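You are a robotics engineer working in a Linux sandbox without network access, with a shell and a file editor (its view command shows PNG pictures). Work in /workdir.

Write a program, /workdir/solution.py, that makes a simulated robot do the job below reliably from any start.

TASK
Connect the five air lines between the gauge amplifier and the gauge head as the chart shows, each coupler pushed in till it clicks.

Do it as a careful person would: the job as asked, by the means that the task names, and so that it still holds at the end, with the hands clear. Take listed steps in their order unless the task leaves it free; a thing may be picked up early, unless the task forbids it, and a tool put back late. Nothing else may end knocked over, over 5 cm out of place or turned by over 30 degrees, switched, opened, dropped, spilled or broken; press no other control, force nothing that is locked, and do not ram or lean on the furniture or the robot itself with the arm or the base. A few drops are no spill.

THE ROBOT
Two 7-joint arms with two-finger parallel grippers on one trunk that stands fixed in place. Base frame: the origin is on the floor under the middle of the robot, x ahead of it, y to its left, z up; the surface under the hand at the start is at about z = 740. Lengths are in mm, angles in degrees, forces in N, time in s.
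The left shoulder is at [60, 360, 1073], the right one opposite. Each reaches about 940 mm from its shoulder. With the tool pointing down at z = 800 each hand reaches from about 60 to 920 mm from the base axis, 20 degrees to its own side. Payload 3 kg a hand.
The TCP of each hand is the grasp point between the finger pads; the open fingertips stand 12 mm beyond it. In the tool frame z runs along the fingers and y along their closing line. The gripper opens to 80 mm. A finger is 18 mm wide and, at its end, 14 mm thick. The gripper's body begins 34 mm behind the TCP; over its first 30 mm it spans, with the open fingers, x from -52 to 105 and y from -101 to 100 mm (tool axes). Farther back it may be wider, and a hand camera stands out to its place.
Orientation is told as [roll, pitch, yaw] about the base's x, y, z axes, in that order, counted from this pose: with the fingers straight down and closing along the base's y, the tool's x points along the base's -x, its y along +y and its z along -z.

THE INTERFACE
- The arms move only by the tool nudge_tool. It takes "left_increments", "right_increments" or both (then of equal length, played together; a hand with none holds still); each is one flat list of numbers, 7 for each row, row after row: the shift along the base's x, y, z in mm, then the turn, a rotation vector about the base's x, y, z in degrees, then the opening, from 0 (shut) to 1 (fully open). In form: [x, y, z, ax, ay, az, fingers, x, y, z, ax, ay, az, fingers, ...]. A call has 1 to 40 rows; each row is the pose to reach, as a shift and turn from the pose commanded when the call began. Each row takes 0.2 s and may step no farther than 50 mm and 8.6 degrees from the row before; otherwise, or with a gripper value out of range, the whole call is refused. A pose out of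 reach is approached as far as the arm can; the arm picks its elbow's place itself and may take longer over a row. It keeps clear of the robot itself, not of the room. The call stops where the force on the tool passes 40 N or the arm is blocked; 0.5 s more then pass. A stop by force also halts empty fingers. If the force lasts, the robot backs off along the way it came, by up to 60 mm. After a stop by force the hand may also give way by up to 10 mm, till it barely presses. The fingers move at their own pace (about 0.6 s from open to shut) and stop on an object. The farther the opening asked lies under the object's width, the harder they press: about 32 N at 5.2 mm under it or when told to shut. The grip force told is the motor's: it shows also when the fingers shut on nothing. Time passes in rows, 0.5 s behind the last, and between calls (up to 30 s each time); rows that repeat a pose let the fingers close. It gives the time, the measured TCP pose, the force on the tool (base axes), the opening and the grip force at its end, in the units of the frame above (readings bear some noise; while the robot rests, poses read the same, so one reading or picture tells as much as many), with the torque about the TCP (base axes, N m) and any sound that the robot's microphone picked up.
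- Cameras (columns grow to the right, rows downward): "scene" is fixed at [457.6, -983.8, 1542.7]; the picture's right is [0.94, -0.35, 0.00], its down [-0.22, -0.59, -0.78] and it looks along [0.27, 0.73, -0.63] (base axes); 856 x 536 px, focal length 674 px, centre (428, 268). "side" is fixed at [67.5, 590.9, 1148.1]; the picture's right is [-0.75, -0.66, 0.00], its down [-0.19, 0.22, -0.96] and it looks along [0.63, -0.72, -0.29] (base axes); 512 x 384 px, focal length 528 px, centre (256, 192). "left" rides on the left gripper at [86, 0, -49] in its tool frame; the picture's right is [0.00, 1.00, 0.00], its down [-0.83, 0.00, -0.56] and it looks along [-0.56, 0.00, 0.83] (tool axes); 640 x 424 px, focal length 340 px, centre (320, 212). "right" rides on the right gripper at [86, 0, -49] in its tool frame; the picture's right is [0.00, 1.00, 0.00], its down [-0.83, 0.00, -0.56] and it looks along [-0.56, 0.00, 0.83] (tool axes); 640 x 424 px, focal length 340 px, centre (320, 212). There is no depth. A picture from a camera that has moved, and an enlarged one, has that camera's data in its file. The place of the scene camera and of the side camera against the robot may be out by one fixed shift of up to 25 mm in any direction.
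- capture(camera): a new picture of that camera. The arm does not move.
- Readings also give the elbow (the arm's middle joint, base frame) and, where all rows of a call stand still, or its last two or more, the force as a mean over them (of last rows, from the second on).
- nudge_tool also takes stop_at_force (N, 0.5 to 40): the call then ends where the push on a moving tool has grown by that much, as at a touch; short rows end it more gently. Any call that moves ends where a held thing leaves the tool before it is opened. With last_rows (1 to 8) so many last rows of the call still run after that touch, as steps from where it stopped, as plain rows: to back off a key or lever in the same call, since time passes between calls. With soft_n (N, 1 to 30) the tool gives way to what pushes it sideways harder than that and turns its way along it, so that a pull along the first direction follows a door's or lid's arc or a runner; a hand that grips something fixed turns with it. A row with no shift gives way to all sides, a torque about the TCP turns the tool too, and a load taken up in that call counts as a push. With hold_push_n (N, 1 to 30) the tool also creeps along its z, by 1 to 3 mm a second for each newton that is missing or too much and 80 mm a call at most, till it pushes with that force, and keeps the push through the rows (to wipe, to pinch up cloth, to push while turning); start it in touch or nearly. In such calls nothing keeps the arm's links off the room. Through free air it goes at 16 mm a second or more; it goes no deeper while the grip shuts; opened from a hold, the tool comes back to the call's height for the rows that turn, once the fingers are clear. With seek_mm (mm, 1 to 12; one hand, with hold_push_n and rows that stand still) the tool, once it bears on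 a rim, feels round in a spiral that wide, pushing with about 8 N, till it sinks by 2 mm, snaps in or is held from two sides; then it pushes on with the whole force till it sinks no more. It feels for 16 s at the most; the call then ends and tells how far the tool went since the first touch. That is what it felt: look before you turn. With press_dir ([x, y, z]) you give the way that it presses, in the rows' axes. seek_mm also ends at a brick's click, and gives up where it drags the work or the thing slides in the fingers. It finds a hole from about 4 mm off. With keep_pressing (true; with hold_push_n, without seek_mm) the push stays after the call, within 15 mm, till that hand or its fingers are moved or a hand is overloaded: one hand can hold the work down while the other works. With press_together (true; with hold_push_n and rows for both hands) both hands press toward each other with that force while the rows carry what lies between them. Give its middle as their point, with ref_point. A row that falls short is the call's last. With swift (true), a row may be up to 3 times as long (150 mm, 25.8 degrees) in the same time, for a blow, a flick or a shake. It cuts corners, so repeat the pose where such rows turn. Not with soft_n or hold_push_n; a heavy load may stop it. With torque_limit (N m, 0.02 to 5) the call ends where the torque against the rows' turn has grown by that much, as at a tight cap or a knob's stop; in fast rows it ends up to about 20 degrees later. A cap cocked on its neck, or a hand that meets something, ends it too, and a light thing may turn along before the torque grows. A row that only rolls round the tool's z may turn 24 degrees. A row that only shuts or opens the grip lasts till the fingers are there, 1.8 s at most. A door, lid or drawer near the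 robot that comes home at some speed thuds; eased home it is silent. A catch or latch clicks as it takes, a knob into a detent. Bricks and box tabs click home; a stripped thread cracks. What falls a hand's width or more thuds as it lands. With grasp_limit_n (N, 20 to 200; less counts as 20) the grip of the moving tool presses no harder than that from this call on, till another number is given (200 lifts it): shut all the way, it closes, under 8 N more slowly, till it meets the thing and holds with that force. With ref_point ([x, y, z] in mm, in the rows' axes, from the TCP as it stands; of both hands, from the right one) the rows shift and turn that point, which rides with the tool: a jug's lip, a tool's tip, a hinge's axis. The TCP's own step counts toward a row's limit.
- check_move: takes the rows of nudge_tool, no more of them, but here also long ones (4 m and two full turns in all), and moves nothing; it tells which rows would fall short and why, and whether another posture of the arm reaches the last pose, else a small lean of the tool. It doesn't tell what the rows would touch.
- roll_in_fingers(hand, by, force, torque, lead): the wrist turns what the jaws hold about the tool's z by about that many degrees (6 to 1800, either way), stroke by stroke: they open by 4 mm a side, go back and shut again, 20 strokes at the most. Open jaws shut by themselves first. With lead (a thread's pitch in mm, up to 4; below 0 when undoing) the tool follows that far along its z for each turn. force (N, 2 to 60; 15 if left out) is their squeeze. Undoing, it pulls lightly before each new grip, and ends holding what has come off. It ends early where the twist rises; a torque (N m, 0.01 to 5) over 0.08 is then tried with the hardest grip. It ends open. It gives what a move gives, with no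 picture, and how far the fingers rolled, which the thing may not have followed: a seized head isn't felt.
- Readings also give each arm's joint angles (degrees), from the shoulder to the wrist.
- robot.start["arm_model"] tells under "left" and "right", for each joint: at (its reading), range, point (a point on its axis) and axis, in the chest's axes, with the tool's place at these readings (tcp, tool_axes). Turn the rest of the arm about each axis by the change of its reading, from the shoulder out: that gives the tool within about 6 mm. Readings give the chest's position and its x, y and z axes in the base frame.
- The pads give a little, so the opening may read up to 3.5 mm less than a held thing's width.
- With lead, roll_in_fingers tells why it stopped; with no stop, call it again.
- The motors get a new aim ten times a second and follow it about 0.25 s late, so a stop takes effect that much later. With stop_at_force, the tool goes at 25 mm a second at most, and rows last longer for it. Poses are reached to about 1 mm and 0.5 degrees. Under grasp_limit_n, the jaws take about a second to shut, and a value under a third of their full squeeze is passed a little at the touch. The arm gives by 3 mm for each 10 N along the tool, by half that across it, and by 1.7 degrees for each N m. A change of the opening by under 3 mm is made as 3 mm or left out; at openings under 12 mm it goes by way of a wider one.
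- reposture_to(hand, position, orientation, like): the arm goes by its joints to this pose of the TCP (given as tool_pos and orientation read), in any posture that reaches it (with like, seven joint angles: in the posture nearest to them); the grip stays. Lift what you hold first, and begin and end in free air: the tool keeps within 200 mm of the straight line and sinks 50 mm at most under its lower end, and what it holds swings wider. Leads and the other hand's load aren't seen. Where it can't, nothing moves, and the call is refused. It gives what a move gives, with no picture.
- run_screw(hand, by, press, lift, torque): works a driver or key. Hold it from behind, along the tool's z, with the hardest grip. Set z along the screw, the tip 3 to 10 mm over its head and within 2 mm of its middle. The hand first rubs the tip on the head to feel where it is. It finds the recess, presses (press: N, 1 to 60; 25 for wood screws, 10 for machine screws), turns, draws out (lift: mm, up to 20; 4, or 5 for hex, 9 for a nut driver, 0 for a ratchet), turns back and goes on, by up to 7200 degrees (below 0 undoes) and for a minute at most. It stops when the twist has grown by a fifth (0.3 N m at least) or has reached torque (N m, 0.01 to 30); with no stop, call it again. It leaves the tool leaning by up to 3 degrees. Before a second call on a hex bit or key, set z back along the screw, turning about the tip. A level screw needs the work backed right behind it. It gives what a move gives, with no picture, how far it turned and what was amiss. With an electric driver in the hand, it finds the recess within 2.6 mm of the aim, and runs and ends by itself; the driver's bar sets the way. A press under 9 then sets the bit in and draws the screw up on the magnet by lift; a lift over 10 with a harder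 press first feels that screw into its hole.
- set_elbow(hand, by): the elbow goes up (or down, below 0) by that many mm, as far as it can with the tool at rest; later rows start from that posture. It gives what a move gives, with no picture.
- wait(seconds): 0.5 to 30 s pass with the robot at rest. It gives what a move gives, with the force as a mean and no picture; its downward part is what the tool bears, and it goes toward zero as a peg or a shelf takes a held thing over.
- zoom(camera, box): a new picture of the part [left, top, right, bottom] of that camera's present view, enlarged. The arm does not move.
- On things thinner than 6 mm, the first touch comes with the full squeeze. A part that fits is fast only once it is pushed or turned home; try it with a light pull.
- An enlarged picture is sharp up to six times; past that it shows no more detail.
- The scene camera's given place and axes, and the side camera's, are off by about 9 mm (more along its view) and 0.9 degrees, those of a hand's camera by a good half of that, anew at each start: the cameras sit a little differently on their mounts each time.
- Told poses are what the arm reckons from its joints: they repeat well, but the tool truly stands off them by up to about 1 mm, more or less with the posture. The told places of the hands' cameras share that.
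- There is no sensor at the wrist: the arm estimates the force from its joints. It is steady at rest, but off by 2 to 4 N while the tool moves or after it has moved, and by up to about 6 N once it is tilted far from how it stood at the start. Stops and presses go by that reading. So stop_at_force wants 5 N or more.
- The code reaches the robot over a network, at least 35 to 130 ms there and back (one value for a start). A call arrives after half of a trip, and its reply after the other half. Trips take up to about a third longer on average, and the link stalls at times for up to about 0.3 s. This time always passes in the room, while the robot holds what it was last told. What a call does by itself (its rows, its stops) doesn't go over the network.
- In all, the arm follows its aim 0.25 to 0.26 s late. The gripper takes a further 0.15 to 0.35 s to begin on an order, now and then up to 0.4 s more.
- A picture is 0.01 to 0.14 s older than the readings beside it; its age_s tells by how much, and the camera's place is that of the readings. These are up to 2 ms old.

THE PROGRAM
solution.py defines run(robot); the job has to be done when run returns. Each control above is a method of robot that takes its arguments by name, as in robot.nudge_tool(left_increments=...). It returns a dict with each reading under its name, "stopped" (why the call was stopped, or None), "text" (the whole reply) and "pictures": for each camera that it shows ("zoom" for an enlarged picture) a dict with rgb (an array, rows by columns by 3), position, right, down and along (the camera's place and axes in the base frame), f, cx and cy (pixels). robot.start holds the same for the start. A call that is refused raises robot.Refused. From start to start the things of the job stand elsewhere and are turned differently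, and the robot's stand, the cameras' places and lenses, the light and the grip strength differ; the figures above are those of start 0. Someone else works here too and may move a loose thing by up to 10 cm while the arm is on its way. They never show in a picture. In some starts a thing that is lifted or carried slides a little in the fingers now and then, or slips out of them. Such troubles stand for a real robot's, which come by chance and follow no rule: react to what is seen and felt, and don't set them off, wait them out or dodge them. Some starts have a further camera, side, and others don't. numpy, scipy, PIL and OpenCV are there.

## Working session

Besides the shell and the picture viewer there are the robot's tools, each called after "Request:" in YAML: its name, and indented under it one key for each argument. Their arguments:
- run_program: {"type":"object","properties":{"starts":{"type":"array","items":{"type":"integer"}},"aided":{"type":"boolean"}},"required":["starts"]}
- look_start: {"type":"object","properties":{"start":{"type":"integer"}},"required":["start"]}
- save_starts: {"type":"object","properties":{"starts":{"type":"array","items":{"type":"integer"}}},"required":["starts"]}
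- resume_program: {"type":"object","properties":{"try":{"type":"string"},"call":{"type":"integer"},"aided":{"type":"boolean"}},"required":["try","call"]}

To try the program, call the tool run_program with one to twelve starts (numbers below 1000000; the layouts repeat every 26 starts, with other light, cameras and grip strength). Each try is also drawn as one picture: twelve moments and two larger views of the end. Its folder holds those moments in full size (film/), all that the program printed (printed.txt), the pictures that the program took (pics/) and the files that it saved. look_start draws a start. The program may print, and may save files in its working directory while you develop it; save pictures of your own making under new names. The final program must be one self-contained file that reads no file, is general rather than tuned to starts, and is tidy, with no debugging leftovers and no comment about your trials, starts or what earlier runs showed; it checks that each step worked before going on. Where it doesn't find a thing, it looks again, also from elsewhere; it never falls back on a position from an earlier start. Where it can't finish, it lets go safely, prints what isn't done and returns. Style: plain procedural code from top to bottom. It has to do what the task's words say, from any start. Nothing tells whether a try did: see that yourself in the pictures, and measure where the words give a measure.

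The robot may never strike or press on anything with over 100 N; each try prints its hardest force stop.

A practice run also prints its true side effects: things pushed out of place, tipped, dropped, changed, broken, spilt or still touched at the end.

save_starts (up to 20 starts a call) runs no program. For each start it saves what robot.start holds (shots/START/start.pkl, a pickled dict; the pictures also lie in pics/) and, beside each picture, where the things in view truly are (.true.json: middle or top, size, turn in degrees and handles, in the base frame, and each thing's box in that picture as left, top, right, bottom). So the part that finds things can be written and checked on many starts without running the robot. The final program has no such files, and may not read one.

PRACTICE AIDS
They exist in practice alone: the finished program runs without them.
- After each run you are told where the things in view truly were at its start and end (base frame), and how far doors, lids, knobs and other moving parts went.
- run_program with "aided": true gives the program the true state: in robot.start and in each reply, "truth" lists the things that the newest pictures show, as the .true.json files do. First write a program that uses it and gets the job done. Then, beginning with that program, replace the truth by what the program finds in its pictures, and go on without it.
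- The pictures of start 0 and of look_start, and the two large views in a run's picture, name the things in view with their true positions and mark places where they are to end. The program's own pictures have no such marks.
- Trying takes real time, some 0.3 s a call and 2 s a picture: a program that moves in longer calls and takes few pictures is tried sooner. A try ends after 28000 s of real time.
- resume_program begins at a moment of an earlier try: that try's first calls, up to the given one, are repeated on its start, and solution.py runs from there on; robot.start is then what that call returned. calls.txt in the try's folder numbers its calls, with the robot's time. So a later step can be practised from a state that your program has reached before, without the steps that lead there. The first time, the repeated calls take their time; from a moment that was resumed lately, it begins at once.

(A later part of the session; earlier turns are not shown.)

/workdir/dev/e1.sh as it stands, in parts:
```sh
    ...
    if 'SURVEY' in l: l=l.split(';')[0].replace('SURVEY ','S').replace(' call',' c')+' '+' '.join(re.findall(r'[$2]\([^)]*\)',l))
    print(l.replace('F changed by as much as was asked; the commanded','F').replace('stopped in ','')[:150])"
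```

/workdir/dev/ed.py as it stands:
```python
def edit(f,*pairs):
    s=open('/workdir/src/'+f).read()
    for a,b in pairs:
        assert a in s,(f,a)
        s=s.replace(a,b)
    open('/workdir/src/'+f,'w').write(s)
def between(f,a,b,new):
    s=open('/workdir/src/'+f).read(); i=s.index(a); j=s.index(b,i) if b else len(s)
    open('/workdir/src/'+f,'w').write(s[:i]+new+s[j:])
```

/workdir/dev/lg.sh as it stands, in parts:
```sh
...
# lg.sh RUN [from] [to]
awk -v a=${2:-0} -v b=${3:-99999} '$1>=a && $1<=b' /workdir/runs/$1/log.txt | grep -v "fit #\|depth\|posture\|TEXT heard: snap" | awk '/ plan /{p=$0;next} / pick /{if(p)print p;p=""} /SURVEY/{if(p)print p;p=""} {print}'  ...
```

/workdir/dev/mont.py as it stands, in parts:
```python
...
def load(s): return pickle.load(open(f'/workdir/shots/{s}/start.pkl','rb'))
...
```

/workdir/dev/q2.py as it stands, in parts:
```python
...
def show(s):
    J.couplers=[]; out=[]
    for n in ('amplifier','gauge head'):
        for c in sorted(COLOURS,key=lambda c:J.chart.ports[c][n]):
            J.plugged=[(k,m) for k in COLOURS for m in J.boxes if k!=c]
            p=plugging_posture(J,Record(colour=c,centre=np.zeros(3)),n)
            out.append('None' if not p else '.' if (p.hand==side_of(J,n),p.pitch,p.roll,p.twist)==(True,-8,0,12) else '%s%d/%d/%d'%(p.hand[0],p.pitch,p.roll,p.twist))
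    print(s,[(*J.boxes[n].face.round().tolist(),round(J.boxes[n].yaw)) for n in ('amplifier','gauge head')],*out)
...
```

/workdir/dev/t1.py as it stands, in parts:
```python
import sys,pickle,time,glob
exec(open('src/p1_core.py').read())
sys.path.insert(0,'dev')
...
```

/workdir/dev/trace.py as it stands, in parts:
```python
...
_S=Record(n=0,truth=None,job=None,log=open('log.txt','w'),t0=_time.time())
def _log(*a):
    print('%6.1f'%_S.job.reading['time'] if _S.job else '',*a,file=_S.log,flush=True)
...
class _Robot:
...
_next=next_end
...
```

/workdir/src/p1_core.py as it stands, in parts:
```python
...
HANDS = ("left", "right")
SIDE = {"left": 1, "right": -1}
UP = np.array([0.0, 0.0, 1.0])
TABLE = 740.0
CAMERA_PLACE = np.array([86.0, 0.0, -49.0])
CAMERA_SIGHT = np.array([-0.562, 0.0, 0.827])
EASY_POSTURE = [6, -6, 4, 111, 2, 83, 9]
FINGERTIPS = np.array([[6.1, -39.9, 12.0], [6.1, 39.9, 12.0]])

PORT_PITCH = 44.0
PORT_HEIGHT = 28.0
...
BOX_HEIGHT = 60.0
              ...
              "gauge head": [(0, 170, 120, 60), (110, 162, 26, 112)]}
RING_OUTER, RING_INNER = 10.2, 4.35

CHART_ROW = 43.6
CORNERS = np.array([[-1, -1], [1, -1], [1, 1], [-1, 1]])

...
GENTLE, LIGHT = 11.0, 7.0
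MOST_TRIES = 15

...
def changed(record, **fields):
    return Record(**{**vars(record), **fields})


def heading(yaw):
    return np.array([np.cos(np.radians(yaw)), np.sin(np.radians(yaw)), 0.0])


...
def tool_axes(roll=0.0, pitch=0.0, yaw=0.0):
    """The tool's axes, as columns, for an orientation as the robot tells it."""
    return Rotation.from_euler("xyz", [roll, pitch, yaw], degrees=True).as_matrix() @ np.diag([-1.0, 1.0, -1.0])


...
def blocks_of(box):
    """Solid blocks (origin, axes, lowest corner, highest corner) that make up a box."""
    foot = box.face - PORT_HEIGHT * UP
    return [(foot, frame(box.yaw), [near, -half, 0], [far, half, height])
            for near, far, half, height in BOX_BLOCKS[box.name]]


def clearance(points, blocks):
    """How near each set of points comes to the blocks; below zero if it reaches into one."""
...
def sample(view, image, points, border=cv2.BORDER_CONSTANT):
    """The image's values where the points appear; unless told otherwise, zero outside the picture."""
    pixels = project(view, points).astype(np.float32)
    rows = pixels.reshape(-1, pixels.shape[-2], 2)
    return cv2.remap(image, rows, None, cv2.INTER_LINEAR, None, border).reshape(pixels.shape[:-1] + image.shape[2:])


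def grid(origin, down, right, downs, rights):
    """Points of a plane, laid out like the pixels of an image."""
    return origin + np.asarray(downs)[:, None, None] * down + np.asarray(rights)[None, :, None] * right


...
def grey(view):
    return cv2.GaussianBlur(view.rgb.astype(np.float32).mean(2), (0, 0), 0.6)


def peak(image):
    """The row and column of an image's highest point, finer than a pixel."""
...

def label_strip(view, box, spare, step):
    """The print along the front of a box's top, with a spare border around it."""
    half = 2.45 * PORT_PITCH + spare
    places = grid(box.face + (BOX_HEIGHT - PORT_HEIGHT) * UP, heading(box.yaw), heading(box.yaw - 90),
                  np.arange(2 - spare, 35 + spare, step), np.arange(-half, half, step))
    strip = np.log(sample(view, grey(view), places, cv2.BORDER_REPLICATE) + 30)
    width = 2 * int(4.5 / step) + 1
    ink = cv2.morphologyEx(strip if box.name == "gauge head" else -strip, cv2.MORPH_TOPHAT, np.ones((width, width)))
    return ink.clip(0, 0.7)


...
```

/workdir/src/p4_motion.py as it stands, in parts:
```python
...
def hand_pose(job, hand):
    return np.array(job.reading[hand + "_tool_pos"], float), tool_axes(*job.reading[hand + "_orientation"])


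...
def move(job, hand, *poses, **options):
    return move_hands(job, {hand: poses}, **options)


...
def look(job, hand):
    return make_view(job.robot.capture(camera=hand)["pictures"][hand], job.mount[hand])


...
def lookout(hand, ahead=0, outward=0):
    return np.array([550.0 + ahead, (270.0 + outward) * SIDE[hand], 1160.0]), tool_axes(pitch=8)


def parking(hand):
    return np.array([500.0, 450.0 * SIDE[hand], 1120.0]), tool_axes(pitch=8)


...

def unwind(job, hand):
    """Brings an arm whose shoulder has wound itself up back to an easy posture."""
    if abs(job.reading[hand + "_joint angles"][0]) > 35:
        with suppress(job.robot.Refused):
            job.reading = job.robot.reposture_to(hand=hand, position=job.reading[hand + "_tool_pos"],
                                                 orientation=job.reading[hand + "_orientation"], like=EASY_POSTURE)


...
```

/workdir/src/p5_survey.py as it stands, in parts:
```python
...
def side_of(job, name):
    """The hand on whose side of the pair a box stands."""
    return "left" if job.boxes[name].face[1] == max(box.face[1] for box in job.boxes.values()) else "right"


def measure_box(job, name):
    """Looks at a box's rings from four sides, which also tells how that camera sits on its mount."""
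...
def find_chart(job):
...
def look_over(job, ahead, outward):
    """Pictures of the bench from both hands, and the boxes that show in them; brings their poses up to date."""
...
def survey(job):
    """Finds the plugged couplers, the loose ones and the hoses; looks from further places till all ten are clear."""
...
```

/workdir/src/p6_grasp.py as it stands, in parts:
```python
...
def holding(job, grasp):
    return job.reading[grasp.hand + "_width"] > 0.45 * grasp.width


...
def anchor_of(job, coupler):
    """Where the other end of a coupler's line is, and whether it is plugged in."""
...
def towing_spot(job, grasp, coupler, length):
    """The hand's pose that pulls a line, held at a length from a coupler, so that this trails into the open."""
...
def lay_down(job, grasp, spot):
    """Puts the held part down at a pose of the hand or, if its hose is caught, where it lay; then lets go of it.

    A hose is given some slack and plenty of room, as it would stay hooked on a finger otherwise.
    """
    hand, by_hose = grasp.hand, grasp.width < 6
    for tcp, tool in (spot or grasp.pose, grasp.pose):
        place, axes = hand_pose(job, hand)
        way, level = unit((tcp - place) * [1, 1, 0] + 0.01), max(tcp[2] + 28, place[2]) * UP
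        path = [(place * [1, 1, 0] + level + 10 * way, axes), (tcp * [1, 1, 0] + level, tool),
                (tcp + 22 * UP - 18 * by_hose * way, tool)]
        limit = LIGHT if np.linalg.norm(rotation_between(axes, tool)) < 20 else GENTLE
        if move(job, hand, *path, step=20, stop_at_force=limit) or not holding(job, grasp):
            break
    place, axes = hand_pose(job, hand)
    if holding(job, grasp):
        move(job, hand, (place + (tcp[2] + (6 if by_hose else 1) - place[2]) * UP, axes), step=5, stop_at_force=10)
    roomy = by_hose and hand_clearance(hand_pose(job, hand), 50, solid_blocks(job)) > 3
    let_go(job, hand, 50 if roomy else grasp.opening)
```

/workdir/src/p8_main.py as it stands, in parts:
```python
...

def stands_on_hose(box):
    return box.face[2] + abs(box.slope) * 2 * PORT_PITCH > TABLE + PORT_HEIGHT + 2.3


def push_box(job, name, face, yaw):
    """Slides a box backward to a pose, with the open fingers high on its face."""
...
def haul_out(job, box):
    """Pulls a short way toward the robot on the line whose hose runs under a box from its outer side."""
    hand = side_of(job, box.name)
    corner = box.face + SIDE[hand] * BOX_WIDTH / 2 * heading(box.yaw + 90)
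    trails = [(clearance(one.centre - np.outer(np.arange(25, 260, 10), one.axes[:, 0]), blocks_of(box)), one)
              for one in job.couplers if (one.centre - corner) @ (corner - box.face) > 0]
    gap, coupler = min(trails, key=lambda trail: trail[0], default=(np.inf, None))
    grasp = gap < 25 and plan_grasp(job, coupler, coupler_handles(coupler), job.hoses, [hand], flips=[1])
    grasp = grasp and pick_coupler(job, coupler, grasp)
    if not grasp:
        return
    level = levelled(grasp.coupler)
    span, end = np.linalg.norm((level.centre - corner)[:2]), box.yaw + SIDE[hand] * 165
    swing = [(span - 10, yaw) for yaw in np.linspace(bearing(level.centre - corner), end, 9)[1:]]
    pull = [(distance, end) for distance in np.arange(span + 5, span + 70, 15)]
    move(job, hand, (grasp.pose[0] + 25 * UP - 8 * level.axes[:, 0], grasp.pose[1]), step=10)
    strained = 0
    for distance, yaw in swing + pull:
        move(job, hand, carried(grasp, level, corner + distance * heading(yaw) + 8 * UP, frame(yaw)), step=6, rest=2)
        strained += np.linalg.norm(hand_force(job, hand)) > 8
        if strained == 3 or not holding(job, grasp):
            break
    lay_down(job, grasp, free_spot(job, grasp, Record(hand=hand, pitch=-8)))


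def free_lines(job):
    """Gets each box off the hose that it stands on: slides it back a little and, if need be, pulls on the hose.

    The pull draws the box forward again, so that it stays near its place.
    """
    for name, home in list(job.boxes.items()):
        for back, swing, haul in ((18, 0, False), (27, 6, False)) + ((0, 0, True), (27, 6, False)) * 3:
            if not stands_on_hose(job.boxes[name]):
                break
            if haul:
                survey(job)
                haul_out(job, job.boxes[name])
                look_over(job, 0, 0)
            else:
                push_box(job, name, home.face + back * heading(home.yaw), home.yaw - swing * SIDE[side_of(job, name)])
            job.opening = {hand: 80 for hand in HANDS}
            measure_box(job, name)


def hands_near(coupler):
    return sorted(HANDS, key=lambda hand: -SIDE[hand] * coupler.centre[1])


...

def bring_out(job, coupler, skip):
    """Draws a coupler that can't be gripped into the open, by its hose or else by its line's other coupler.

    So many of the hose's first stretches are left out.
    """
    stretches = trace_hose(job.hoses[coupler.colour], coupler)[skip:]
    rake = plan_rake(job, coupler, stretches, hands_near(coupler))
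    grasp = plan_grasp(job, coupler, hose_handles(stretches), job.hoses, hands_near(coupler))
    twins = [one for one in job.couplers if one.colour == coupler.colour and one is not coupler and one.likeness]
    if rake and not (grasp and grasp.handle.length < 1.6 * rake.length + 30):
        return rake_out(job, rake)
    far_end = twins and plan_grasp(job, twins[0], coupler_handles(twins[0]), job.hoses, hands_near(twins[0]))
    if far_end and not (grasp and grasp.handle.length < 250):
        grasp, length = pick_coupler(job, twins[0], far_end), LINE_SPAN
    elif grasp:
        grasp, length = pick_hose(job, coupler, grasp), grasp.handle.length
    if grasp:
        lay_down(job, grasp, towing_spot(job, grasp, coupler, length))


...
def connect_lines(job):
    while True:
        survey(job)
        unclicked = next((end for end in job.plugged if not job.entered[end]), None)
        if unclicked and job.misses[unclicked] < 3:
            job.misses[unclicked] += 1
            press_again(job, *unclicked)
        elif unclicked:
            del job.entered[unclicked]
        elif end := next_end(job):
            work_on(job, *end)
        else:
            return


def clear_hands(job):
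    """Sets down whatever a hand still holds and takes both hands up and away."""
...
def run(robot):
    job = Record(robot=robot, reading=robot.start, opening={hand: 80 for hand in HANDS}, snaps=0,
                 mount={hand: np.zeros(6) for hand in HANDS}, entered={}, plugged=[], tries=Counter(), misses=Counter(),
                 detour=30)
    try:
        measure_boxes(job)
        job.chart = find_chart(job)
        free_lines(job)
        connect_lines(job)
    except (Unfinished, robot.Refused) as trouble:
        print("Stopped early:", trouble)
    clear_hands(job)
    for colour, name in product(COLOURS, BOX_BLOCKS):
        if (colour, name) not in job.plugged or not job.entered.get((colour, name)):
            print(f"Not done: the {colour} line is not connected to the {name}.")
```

View /workdir/dev/v/s1.png

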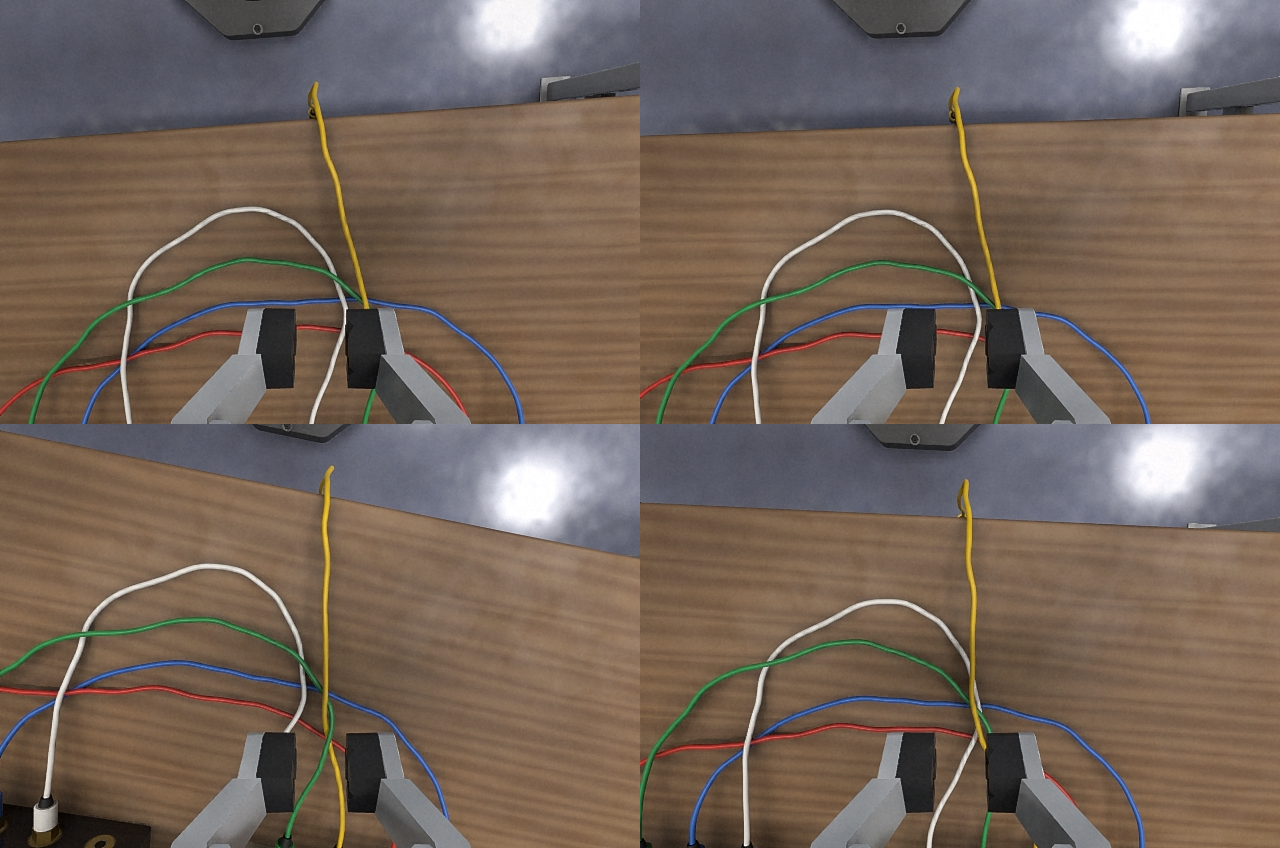

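```bash
cd /workdir && python3 - <<'E'
exec(open('/workdir/dev/ed.py').read())
between('p1_core.py','def label_strip(',None,'''def label_places(box, spare, step):
    """Points along the front of a box's top, where the ports' labels are, with a spare border around them."""
    half = 2.45 * PORT_PITCH + spare
    return grid(box.face + (BOX_HEIGHT - PORT_HEIGHT) * UP, heading(box.yaw), heading(box.yaw - 90),
                np.arange(2 - spare, 35 + spare, step), np.arange(-half, half, step))


def label_strip(view, box, spare, step):
    strip = np.log(sample(view, grey(view), label_places(box, spare, step), cv2.BORDER_REPLICATE) + 30)
    width = 2 * int(4.5 / step) + 1
    ink = cv2.morphologyEx(strip if box.name == "gauge head" else -strip, cv2.MORPH_TOPHAT, np.ones((width, width)))
    return ink.clip(0, 0.7)


def follow_box(view, box):
    """Where a box stands now, told by the labels on its top; None if they don't show.

    The labels look much alike, so only those in the picture count, and a near match is preferred to a far one.
    """
    for spare, step, turns in ((140, 2.0, np.arange(-30, 31, 2)), (8, 1.0, np.arange(-2.5, 2.6, 0.5))):
        in_picture = sample(view, np.ones(view.rgb.shape[:2], np.float32), label_places(box, 0, step))
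        known = label_strip(box.portrait, box.portrait.box, 0, step) * in_picture
        matches = np.array([cv2.matchTemplate(label_strip(view, changed(box, yaw=box.yaw + by), spare, step),
                                              known, cv2.TM_CCOEFF_NORMED) for by in turns])
        shifts = np.linalg.norm(np.indices(matches.shape[1:]) * step - spare, axis=0)
        matches -= 0.12 * np.clip(shifts / 20 - 1, 0, 1)
        best = matches.max((1, 2)).argmax()
        back, right = peak(matches[best]) * step - spare
        yaw = box.yaw + turns[best]
        box = changed(box, yaw=yaw, face=box.face + back * heading(yaw) + right * heading(yaw - 90))
    return box if matches.max() > 0.55 else None
''')
edit('p1_core.py',('MOST_TRIES = 15','MOST_TRIES = 25'),
 ('TABLE = 740.0\n','TABLE, TABLE_FRONT = 740.0, 430.0\n'),
 ('RING_OUTER, RING_INNER = 10.2, 4.35\n','RING_OUTER, RING_INNER = 10.2, 4.35\n# How far above the table a box seems to stand if it is surely on a hose, and if it may be.\nRAISED, PERHAPS_RAISED = 1.9, 0.9\n'))
edit('p4_motion.py',('''    """Brings an arm whose shoulder has wound itself up back to an easy posture."""
    if abs(job.reading[hand + "_joint angles"][0]) > 35:
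        with suppress(job.robot.Refused):
            job.reading = job.robot.reposture_to(hand=hand, position=job.reading[hand + "_tool_pos"],
                                                 orientation=job.reading[hand + "_orientation"], like=EASY_POSTURE)
''','''    """Brings an arm whose shoulder has wound itself up, or whose elbow has locked, back to an easy posture."""
    shoulder, _, _, elbow = job.reading[hand + "_joint angles"][:4]
    if abs(shoulder) > 35 or elbow < 30:
        with suppress(job.robot.Refused):
            job.reading = job.robot.reposture_to(hand=hand, position=place.tolist(), orientation=[0, LOOKOUT_PITCH, 0],
                                                 like=EASY_POSTURE)
'''),('def unwind(job, hand):','def unwind(job, hand, place):'),
 ('1160.0]), tool_axes(pitch=8)','1160.0]), tool_axes(pitch=LOOKOUT_PITCH)'),('1120.0]), tool_axes(pitch=8)','1120.0]), tool_axes(pitch=LOOKOUT_PITCH)'))
edit('p1_core.py',('EASY_POSTURE = [6, -6, 4, 111, 2, 83, 9]\n','EASY_POSTURE = [6, -6, 4, 111, 2, 83, 9]\nLOOKOUT_PITCH = 8\n'))
edit('p5_survey.py',('unwind(job, hand)','unwind(job, hand, lookout(hand, ahead, outward)[0])'))
edit('p6_grasp.py',('''        if move(job, hand, *path, step=20, stop_at_force=limit) or not holding(job, grasp):
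            break
''','''        arrived = move(job, hand, *path, step=20, stop_at_force=limit)
        job.snags += not (arrived and holding(job, grasp))
        if arrived or not holding(job, grasp):
            break
'''))
edit('p8_main.py',('''def stands_on_hose(box):
    return box.face[2] + abs(box.slope) * 2 * PORT_PITCH > TABLE + PORT_HEIGHT + 2.3
''','''def raised_by(box):
    return box.face[2] + abs(box.slope) * 2 * PORT_PITCH - PORT_HEIGHT - TABLE
'''),('''    trails = [(clearance(one.centre - np.outer(np.arange(25, 260, 10), one.axes[:, 0]), blocks_of(box)), one)
              for one in job.couplers if (one.centre - corner) @ (corner - box.face) > 0]
''','''    trails = [(clearance(np.vstack([job.hoses[one.colour], one.centre]), blocks_of(box)), one)
              for one in job.couplers if one.likeness and (one.centre - corner) @ (corner - box.face) > 0]
'''),('grasp = gap < 25 and','grasp = gap < 15 and'))
between('p8_main.py','def free_lines(','def hands_near(','''def free_lines(job, least):
    """Gets each box that is raised by at least so much off its hose: slides it back and, if need be, pulls the hose.

    The pull draws the box forward again, so that it stays near its place.
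    """
    for name, home in job.homes.items():
        for step, (back, swing) in enumerate(((18, 0), (27, 6)) + ((0, 0), (27, 6)) * 4):
            face, box = home.face + back * heading(home.yaw), job.boxes[name]
            if raised_by(box) < (RAISED if step else least):
                break
            if not back:
                survey(job)
                haul_out(job, job.boxes[name])
                look_over(job, 0, 0)
            elif (face - box.face) @ heading(home.yaw) > 3:
                push_box(job, name, face, home.yaw - swing * SIDE[side_of(job, name)])
            else:
                continue
            job.opening = {hand: 80 for hand in HANDS}
            measure_box(job, name)


''')
edit('p8_main.py',('''    while True:
        survey(job)
''','''    while True:
        if job.snags > 2:
            look_over(job, 0, 0)
            free_lines(job, PERHAPS_RAISED)
            job.snags = 0
        survey(job)
'''),('''        job.chart = find_chart(job)
        free_lines(job)
''','''        job.chart, job.homes = find_chart(job), dict(job.boxes)
        free_lines(job, RAISED)
'''),('detour=30)','snags=0, detour=30)'),
('''    if grasp:
        lay_down(job, grasp, towing_spot(job, grasp, coupler, length))
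''','''    spot = grasp and towing_spot(job, grasp, coupler, length)
    if spot and not coupler.likeness and coupler.centre[0] < TABLE_FRONT + 50:
        hoist(job, grasp, spot)
    if grasp:
        lay_down(job, grasp, spot)
'''),('''def bring_out(''','''def hoist(job, grasp, spot):
    """Lifts a hose high on its way to a spot, which brings a coupler that hangs over the table's edge back up."""
    (tcp, tool), (anchor, fast) = grasp.pose, anchor_of(job, grasp.coupler)
    over = anchor if fast else tcp + 170 * heading(0)
    move(job, grasp.hand, (over * [1, 1, 0] + (TABLE + 270) * UP, tool), step=20, stop_at_force=LIGHT)
    move(job, grasp.hand, (spot[0] + 40 * UP, tool), step=20, stop_at_force=LIGHT)


def bring_out('''))
E
cat > dev/x_res.py <<'E'

_w=set_opening
def set_opening(job,hand,opening):
    r=_w(job,hand,opening)
    if opening==0:
        _log('   shut',r,hand_pose(job,hand)[0]); cv2.imwrite('shut_%d.png'%job.reading['time'],look(job,hand).rgb[...,::-1])
    return r
def run(robot):
    d=_pk.load(open(STATE,'rb'))
    job=Record(robot=_Robot(robot),reading=robot.start,**d['job']); _S.job=job
    job.snags=0; job.homes=dict(job.boxes); job.tries=Counter()
    global next_end
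    def next_end(job): return _next(job) if job.reading['time']<robot.start['time']+SPAN else None
    connect_lines(job); clear_hands(job)
E
echo "STATE='/workdir/runs/031_start151/084_survey.pkl'; SPAN=260" > dev/x_st.py
./mk.sh dev/trace.py dev/x_st.py dev/x_res.py; cat src/p*.py | awk 'length>120'
```

```text
(no output)
```

Request:
resume_program:
  try: "031_start151"
  call: 639
  aided: true

```text
start 151: the program ran to its end; ended at 1451 s after 133 calls; force stops 1, the hardest at 40 N; side effects: none; picture: runs/032_start151/film.png
truly, at the start (base frame, mm): blue air line middle [634.0, 126.0, 743.0]; blue coupler middle [615.0, 403.0, 747.0], turned -176.0 degrees; blue coupler middle [654.0, -152.0, 747.0], turned -176.0 degrees; red air line middle [599.0, -35.0, 743.0]; red coupler middle [598.0, 243.0, 747.0], turned -180.0 degrees; red coupler middle [601.0, -313.0, 747.0], turned -180.0 degrees; yellow air line middle [726.0, 119.0, 743.0]; yellow coupler middle [701.0, 396.0, 747.0], turned -175.0 degrees; yellow coupler middle [750.0, -158.0, 747.0], turned -175.0 degrees; green air line middle [537.0, 60.0, 743.0]; green coupler middle [563.0, 337.0, 747.0], turned 175.0 degrees; green coupler middle [512.0, -217.0, 747.0], turned 175.0 degrees; white air line middle [697.0, 7.0, 743.0]; white coupler middle [641.0, 279.0, 747.0], turned -168.0 degrees; white coupler middle [754.0, -265.0, 747.0], turned -168.0 degrees; gauge head middle [867.0, -82.0, 795.0], turned -90.0 degrees
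truly, at the end (base frame, mm): blue air line middle [664.0, 105.0, 749.0]; blue coupler middle [779.0, 284.0, 768.0], turned 87.0 degrees; blue coupler middle [772.0, -81.0, 768.0], turned -91.0 degrees; red air line middle [678.0, 41.0, 750.0]; red coupler middle [776.0, 240.0, 768.0], turned 87.0 degrees; red coupler middle [770.0, -169.0, 768.0], turned -91.0 degrees; yellow air line middle [672.0, 46.0, 759.0]; yellow coupler middle [773.0, 196.0, 768.0], turned 87.0 degrees; yellow coupler middle [772.0, 7.0, 768.0], turned 91.0 degrees; green air line middle [647.0, 30.0, 754.0]; green coupler middle [771.0, 152.0, 768.0], turned 86.0 degrees; green coupler middle [771.0, -125.0, 768.0], turned -91.0 degrees; white air line middle [630.0, 48.0, 750.0]; white coupler middle [768.0, 108.0, 768.0], turned 86.0 degrees; white coupler middle [772.0, -37.0, 768.0], turned -91.0 degrees
```

```bash
cd /workdir && grep -v "depth\|fit #\|posture" runs/032_start151/log.txt | sed 's/array//g; s/  */ /g; s/the force on the tool/F/; s/stopped in //; s/changed by as much as was asked; the commanded//'| cut -c1-150; python3 - <<'E'
import cv2,glob,numpy as np
fs=sorted(glob.glob('runs/032_start151/shut_*.png')); print(fs)
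ims=[cv2.imread(f)[200:,170:470] for f in fs[:8]]
while len(ims)%4: ims.append(ims[0]*0)
cv2.imwrite('dev/v/s1.png',np.vstack([np.hstack(ims[i:i+4]) for i in range(0,len(ims),4)]))
E
```

```text
1178.8 SURVEY #1 call 12 9 in; y(426,158,154|0.0)
1178.8 plan left hose rpy [ 0. 0. -26.] z 752.8 open 16 cost 62 
1183.0 plan left hose rpy [ 0. 0. -2.] z 752.8 open 16 cost 76 
1190.8 shut 0.0 [459.2 134.9 752.6]
1193.8 pick hose yellow None
1217.2 SURVEY #2 call 34 9 in; y(426,159,153|0.0)
1217.2 plan left hose rpy [ 0. 0. -27.] z 752.8 open 16 cost 77 
1221.4 plan left hose rpy [0. 0. 4.] z 752.8 open 16 cost 93 
1229.3 shut 0.0 [463.4 134.7 752.4]
1232.4 pick hose yellow None
1255.7 SURVEY #3 call 56 9 in; y(470,207,78|0.0)
1255.7 plan left hose rpy [ 0. 0. -4.] z 752.8 open 16 cost 99 
1259.8 plan left hose rpy [ 0. 0. -10.] z 752.8 open 16 cost 102 
1267.1 shut 0.0 [461. 134.2 753. ]
1270.2 pick hose yellow None
1293.6 SURVEY #4 call 78 9 in; y(470,207,77|0.0)
1293.6 plan left hose rpy [ 0. 0. -18.] z 752.8 open 16 cost 96 
1297.7 plan left hose rpy [0. 0. 7.] z 752.8 open 16 cost 103 
1305.3 shut 3.0 [483.4 137.3 753. ]
1305.3 pick hose yellow width 3.0 at [483.4 137.3 753. ]
1305.3 tow to [525. 80. 753.] 78
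1340.5 LAID yellow [513. 67.1 789. ]
1340.5 STOP call 92 row 7 (left hand): F  p [(([513.2, 68.1, 905.7]), ([ 1.1, -1. , 0.6]))]
1362.3 SHAKEN left 3 [ 525.4 -31.9 1040.3]
1365.7 SURVEY #5 call 97 9 in; y(590,161,59|1.0)
1365.7 plan right sleeve rpy [ 0. -15. 60.] z 758.5 open 26 cost 9 direct
1370.6 plan right sleeve rpy [ 0. -15. 55.] z 758.5 open 26 cost 9 direct
1373.5 plan right sleeve rpy [ -0. -13. 55.] z 758.3 open 26 cost 7 direct
1378.8 shut 13.3 [585.7 149.1 758. ]
1378.8 pick yellow width 13.3 z 758.0
1389.7 port #8 yellow gauge head True [783. -84. 768.6]
1389.7 grip False 13.3 [-12. 0.3 9.6] -11.6/-15
1404.3 shut 14.1 [813.3 -84. 815.1]
1404.3 REGRIP 14.1 [813.3 -84. 815.1]
1412.2 port #10 yellow gauge head True [783.6 -83.7 768.6]
1412.2 grip True 14.1 [-13.2 0.4 6.5] -9.0/-15
1429.1 TEXT heard: snap
1434.8 PLUG yellow gauge head True True
1448.1 SURVEY #12 call 132 10 in;
['runs/032_start151/shut_1190.png', 'runs/032_start151/shut_1229.png', 'runs/032_start151/shut_1267.png', 'runs/032_start151/shut_1305.png', 'runs/032_start151/shut_1378.png', 'runs/032_start151/shut_1404.png']
```

View /workdir/dev/v/s1.png

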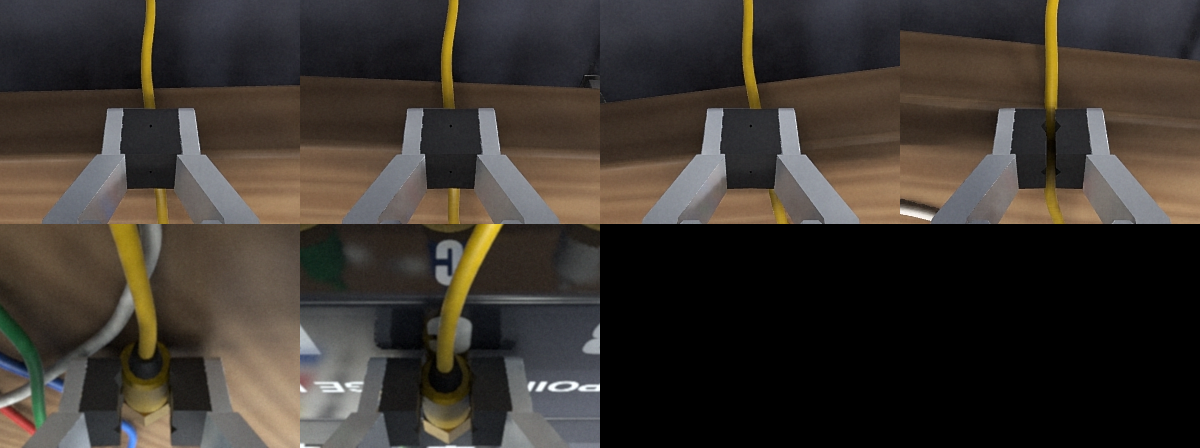

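```bash
cd /workdir && wc -l src/* && cat mk.sh && cat src/p6_grasp.py
```

```text
  310 src/p1_core.py
   74 src/p2_chart.py
  177 src/p3_coupler.py
  136 src/p4_motion.py
  141 src/p5_survey.py
  268 src/p6_grasp.py
  196 src/p7_plug.py
  238 src/p8_main.py
 1540 total
#!/bin/sh
cd /workdir; cat src/p*.py "$@" > solution.py; python3 -m py_compile solution.py


# ---------------------------------------------------------------- taking hold

@lru_cache
def hand_points(opening):
    """Points on the fingers, the gripper's body and its camera, in the tool's axes."""
    def lattice(xs, ys, zs):
        return [(x, sign * y, z) for x, y, z, sign in product(xs, ys, zs, (-1, 1))]

    pad = opening / 2
    return np.array(lattice((-9, 0, 9), (pad, pad + 7, pad + 14), (12,)) + lattice((-10, 10), (pad + 17,), (0,))
                    + lattice((-11, 11), (pad + 23,), (-20,)) + lattice((-20, 20), np.arange(10, 101, 10), (-34,))
                    + lattice((-32, 32), (30, 65, 100), (-50, -100)) + lattice((-52,), (20,), (-55,))
                    + lattice((70, 88, 105), (6, 18), (-36,)), float)


def hand_clearance(pose, opening, blocks):
    return clearance(pose[0] + hand_points(opening) @ pose[1].T, blocks)


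def solid_blocks(job):
    return [block for box in job.boxes.values() for block in blocks_of(box)] + [job.chart.block]


def coupler_blocks(job, taken):
    """Blocks for all couplers but the one that is being taken."""
    couplers = job.couplers + [seated_coupler(job, *end) for end in job.plugged]
    return [(one.centre, one.axes, [-24, -6, -8], [23, 6, 5]) for one in couplers
            if one.colour != taken.colour or np.linalg.norm(one.centre - taken.centre) > 25]


def proper_grip(coupler, pitch, roll=0):
    """The hand's pose that has a coupler's sleeve deep between the pads."""
    rolled = coupler.axes @ turn([roll, 0, 0])
    return coupler.centre + rolled @ [SLEEVE_GRIP, 0, GRIP_HEIGHT], rolled @ tool_axes(pitch=pitch)


def coupler_handles(coupler):
    """Where a coupler can be gripped, with the openings that suit each place and its drawback."""
    return [Record(part=part, place=coupler.centre + along * coupler.axes[:, 0], axes=coupler.axes @ frame(skew),
                   openings=openings, drawback=drawback)
            for part, along, slant, openings, drawback in COUPLER_HANDLES for skew in {slant, -slant}]


def hose_handles(stretches):
    return [Record(part="hose", place=stretch.place - UP, axes=frame(stretch.yaw + skew), length=stretch.length,
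                   openings=(16 + abs(skew) // 4,), drawback=stretch.length / 4 + abs(skew) / 3)
            for stretch in stretches if stretch.length < 440 for skew in (0, 35, -35)]


def plan_grasp(job, coupler, handles, hoses, hands, posture=None, flips=(0, 1), like=None):
    """The best grip on one of the handles that keeps the hand off everything else, or None.

    A grip is direct if it lets the coupler be taken to its port, where the hand is to stand in the posture given.
    A plan that replaces one like it keeps the hand turned about the same way.
    """
    solids, others = solid_blocks(job), coupler_blocks(job, coupler)
    foreign = np.concatenate([points for colour, points in hoses.items() if colour != coupler.colour])
    pitches = (0, -8, 12, 20) + ((posture.pitch,) if posture else ())
    best = None
    for handle in sorted(handles, key=lambda handle: handle.drawback):
        if best and best.cost <= handle.drawback:
            break
        along, aside, _ = abs((foreign - handle.place) @ handle.axes).T
        across = np.sum((along < 12) & (aside < 6)) > 3 and handle.place[2] < LYING_HEIGHT + 2
        for opening, roll, pitch, flip, hand in product(handle.openings, (0, 6, -6, 11, -11, 16, -16, 21, -21),
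                                                        pitches, flips, hands):
            beside = np.sum((along < 12) & (aside < opening / 2 + 16)) > 3
            rolled = handle.axes @ turn([roll, 0, 0])
            tool = rolled @ tool_axes(0, pitch, 180 * flip)
            points = hand_points(opening) @ tool.T
            lowest = TABLE + (4.6 if beside else 0.8)
            height = max(GRIP_HEIGHT, (lowest - handle.place[2] - points[:, 2].min()) / rolled[2, 2])
            direct = bool(posture) and hand == posture.hand and pitch <= 0 and not flip
            cost = (handle.drawback + 50 * across + abs(roll) + 2 * (height - GRIP_HEIGHT) + 8 * flip
                    + (6 * (pitch != posture.pitch) if direct else job.detour + abs(pitch) / 8)
                    + 3 * (opening != handle.openings[0]) + 5 * (hand != hands[0]))
            if height > (11.4 if handle.part == "hose" else 13.5) or (best and best.cost <= cost):
                continue
            if like and abs(tool_yaw(tool) - tool_yaw(like.pose[1])) > 85:
                continue
            tcp = handle.place + height * rolled[:, 2]
            points = tcp + points
            if in_reach(hand, tcp, tool) and clearance(points, solids) > 4 and clearance(points, others) > 3:
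                best = Record(hand=hand, pose=(tcp, tool), opening=opening, handle=handle, direct=direct,
                              coupler=changed(coupler, axes=rolled), cost=cost)
    return best


def look_down(job, grasp):
    """A picture of the place that the hand is to grip, from as straight above it as the arm can."""
    hand, place = grasp.hand, grasp.handle.place
    axes = tool_axes(0, 22, tool_yaw(grasp.pose[1]))
    above = place * [1, 1, 0] + (TABLE + 250) * UP - axes @ CAMERA_PLACE
    back = unit((lookout(hand)[0] - above) * [1, 1, 0])
    poses = [(above + distance * back, axes) for distance in range(0, 101, 20)]
    pose = next((pose for pose in poses if in_reach(hand, *pose)), (grasp.pose[0] + 150 * UP, grasp.pose[1]))
    job.opening[hand] = grasp.opening
    move_alone(job, hand, rise(job, hand, 900), pose, rest=2)
    return find_colours(look(job, hand), fixtures(job))


def hover(job, grasp):
    """Brings the open fingers to just above the place of a grasp. False if there is none or the way is barred."""
    if not grasp:
        return False
    job.opening[grasp.hand] = grasp.opening
    tcp, tool = grasp.pose
    return move(job, grasp.hand, (tcp + 110 * UP, tool), (tcp + 35 * UP, tool), rest=2)


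def close_on(job, grasp, thinnest, thickest):
    """Lowers the hand and shuts it. Returns the grasp as it came out, or None if it holds no such thing."""
    hand, (tcp, tool) = grasp.hand, grasp.pose
    job.opening[hand] = grasp.opening
    move(job, hand, (tcp + 22 * UP, tool))
    move(job, hand, (tcp, tool), step=4, stop_at_force=10)
    width = set_opening(job, hand, 0) if hand_pose(job, hand)[0][2] < tcp[2] + 4 else 0
    if thinnest < width < thickest:
        return changed(grasp, pose=hand_pose(job, hand), width=width)
    let_go(job, hand, grasp.opening)
    return None


def pick_coupler(job, coupler, grasp, posture=None):
    """Grips a coupler. Returns the grasp, with the coupler as it was seen last, or None."""
    views = [look_down(job, grasp)]
    near = [one for one in find_couplers(views[0], coupler.colour) if np.linalg.norm(one.centre - coupler.centre) < 25]
    if not near:
        return None
    coupler = fit_coupler(max(near, key=lambda one: one.likeness), views, [2, 2, 0.5, 1, 6])
    hoses = find_hoses(views[0])
    grasp = plan_grasp(job, coupler, coupler_handles(coupler), hoses, [grasp.hand], posture, like=grasp)
    if not hover(job, grasp):
        return None
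    views.append(find_colours(look(job, grasp.hand), fixtures(job)))
    coupler = fit_coupler(coupler, views, [1.5, 1.5, 3, 4, 3])
    if coupler_likeness(views[1], coupler.colour, coupler.centre[None], coupler.axes[None])[0] < 0.1:
        return None
    grasp = plan_grasp(job, coupler, coupler_handles(coupler), hoses, [grasp.hand], posture, like=grasp)
    return grasp and close_on(job, grasp, 5, 22)


def pick_hose(job, coupler, grasp):
    """Grips the hose of a coupler near the place planned. Returns the grasp, or None."""
    hoses = find_hoses(look_down(job, grasp))
    place = grasp.handle.place
    hose = hoses[coupler.colour][np.linalg.norm(hoses[coupler.colour] - place, axis=1) < 70]
    stretches = trace_hose(hose, changed(coupler, centre=place + 100 * unit(coupler.centre - place)))
    grasp = plan_grasp(job, coupler, hose_handles(stretches), hoses, [grasp.hand], like=grasp)
    return close_on(job, grasp, 1.2, 6) if hover(job, grasp) else None


def holding(job, grasp):
    return job.reading[grasp.hand + "_width"] > 0.45 * grasp.width


def carried(grasp, thing, centre, axes):
    """The hand's pose that brings a thing, as it lay when the hand stood at the grasp's pose, to a new pose."""
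    swing = axes @ thing.axes.T
    return centre + swing @ (grasp.pose[0] - thing.centre), swing @ grasp.pose[1]


def levelled(coupler):
    return changed(coupler, axes=frame(bearing(coupler.axes[:, 0])))


def held_coupler(job, grasp):
    """The coupler where it is now if it has not slid in the fingers."""
    place, axes = hand_pose(job, grasp.hand)
    swing = axes @ grasp.pose[1].T
    return changed(grasp.coupler, centre=place + swing @ (grasp.coupler.centre - grasp.pose[0]),
                   axes=swing @ grasp.coupler.axes)


def let_go(job, hand, opening):
    set_opening(job, hand, opening)
    place, axes = hand_pose(job, hand)
    move(job, hand, (place + 30 * UP, axes), step=15, rest=0)


def anchor_of(job, coupler):
    """Where the other end of a coupler's line is, and whether it is plugged in."""
    for colour, name in job.plugged:
        if colour == coupler.colour:
            return seated_coupler(job, colour, name, 90).centre, True
    others = [one.centre for one in job.couplers if one.colour == coupler.colour]
    other = max(others, key=lambda centre: np.linalg.norm(centre - coupler.centre), default=coupler.centre)
    if np.linalg.norm(other - coupler.centre) < 30:
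        other = coupler.centre - LINE_SPAN * coupler.axes[:, 0]
    return other, False


def crowding(job, coupler):
    """A function that tells how badly a coupler with the given middle and heading would lie among the others."""
    hoses = [points for colour, points in job.hoses.items() if colour != coupler.colour]
    couplers = [origin + np.outer((-20, 0, 25), axes[:, 0]) for origin, axes, _, _ in coupler_blocks(job, coupler)]
    clutter = cKDTree(np.concatenate(hoses + couplers + [np.zeros((1, 3))]))

    def cost(centre, way):
        room = clutter.query(centre + np.outer((-20, -10, 10), way))[0].min()
        return 5 * max(42 - room, 0) + 0.75 * max(500 - centre[0], 0) + 10 * max(475 - centre[0], 0)

    return cost


def free_spot(job, grasp, posture):
    """The hand's pose that lays the held coupler in an open place, to be taken anew in a posture; or None."""
    coupler, here = grasp.coupler, held_coupler(job, grasp).centre
    anchor, fast = anchor_of(job, coupler)
    solids, crowded, spots = solid_blocks(job), crowding(job, coupler), []
    for x, y in product(np.arange(475, 720, 12), np.arange(-540, 541, 15)):
        centre = np.array([x, y, LYING_HEIGHT])
        span, slant = np.linalg.norm(centre - anchor), abs(bearing(centre - anchor))
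        yaw = np.clip(slant, 70, 85) * np.sign(y - anchor[1])
        if span < (460 if fast else LINE_SPAN + 150):
            cost = (np.linalg.norm(centre - here) / 4 + crowded(centre, heading(yaw)) + 3 * max(slant - 105, 0)
                    + abs(span - (435 if fast else LINE_SPAN - 10)) / 3 + max(span - LINE_SPAN, 0))
            spots.append((cost, Record(centre=centre, axes=frame(yaw))))
    for _, spot in sorted(spots, key=lambda entry: entry[0]):
        now, then = carried(grasp, levelled(coupler), spot.centre, spot.axes), proper_grip(spot, posture.pitch)
        if (abs(tool_yaw(now[1]) - tool_yaw(grasp.pose[1])) < 150 and in_reach(grasp.hand, *now)
                and in_reach(posture.hand, *then) and hand_clearance(now, 26, solids) > 10
                and hand_clearance(then, 26, solids) > 15):
            return now
    return None


def towing_spot(job, grasp, coupler, length):
    """The hand's pose that pulls a line, held at a length from a coupler, so that this trails into the open."""
    (tcp, tool), (anchor, fast) = grasp.pose, anchor_of(job, coupler)
    trail = (length + np.linalg.norm(coupler.centre - tcp)) / 2
    tether = max(np.linalg.norm(anchor - tcp), LINE_SPAN - 110 - length) + (10 if fast else 350)
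    solids, crowded, spots = solid_blocks(job), crowding(job, coupler), []
    for x, y in product(np.arange(495, 680, 15), np.arange(-540, 541, 20)):
        place = np.array([x, y, tcp[2]])
        way, span = unit(coupler.centre - place), np.linalg.norm(coupler.centre - place)
        centre = place + min(trail, span) * way
        if np.linalg.norm(anchor - place) < tether and in_reach(grasp.hand, place, tool):
            gap = clearance(centre[None], solids)
            cost = (5 * max(70 - gap, 0) + max(125 - gap, 0) + crowded(centre, way) / 2
                    + 4 * max(trail + 60 - span, 0) + np.linalg.norm(place - tcp) / 2)
            spots += [(cost, (place, tool))] * int(hand_clearance((place, tool), 26, solids) > 6)
    return min(spots, key=lambda entry: entry[0])[1] if spots else None


def lay_down(job, grasp, spot):
    """Puts the held part down at a pose of the hand or, if its hose is caught, where it lay; then lets go of it.

    A hose is given some slack and plenty of room, as it would stay hooked on a finger otherwise.
    """
    hand, by_hose = grasp.hand, grasp.width < 6
    for tcp, tool in (spot or grasp.pose, grasp.pose):
        place, axes = hand_pose(job, hand)
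        way, level = unit((tcp - place) * [1, 1, 0] + 0.01), max(tcp[2] + 28, place[2]) * UP
        path = [(place * [1, 1, 0] + level + 10 * way, axes), (tcp * [1, 1, 0] + level, tool),
                (tcp + 22 * UP - 18 * by_hose * way, tool)]
        limit = LIGHT if np.linalg.norm(rotation_between(axes, tool)) < 20 else GENTLE
        arrived = move(job, hand, *path, step=20, stop_at_force=limit)
        job.snags += not (arrived and holding(job, grasp))
        if arrived or not holding(job, grasp):
            break
    place, axes = hand_pose(job, hand)
    if holding(job, grasp):
        move(job, hand, (place + (tcp[2] + (6 if by_hose else 1) - place[2]) * UP, axes), step=5, stop_at_force=10)
    roomy = by_hose and hand_clearance(hand_pose(job, hand), 50, solid_blocks(job)) > 3
    let_go(job, hand, 50 if roomy else grasp.opening)
```

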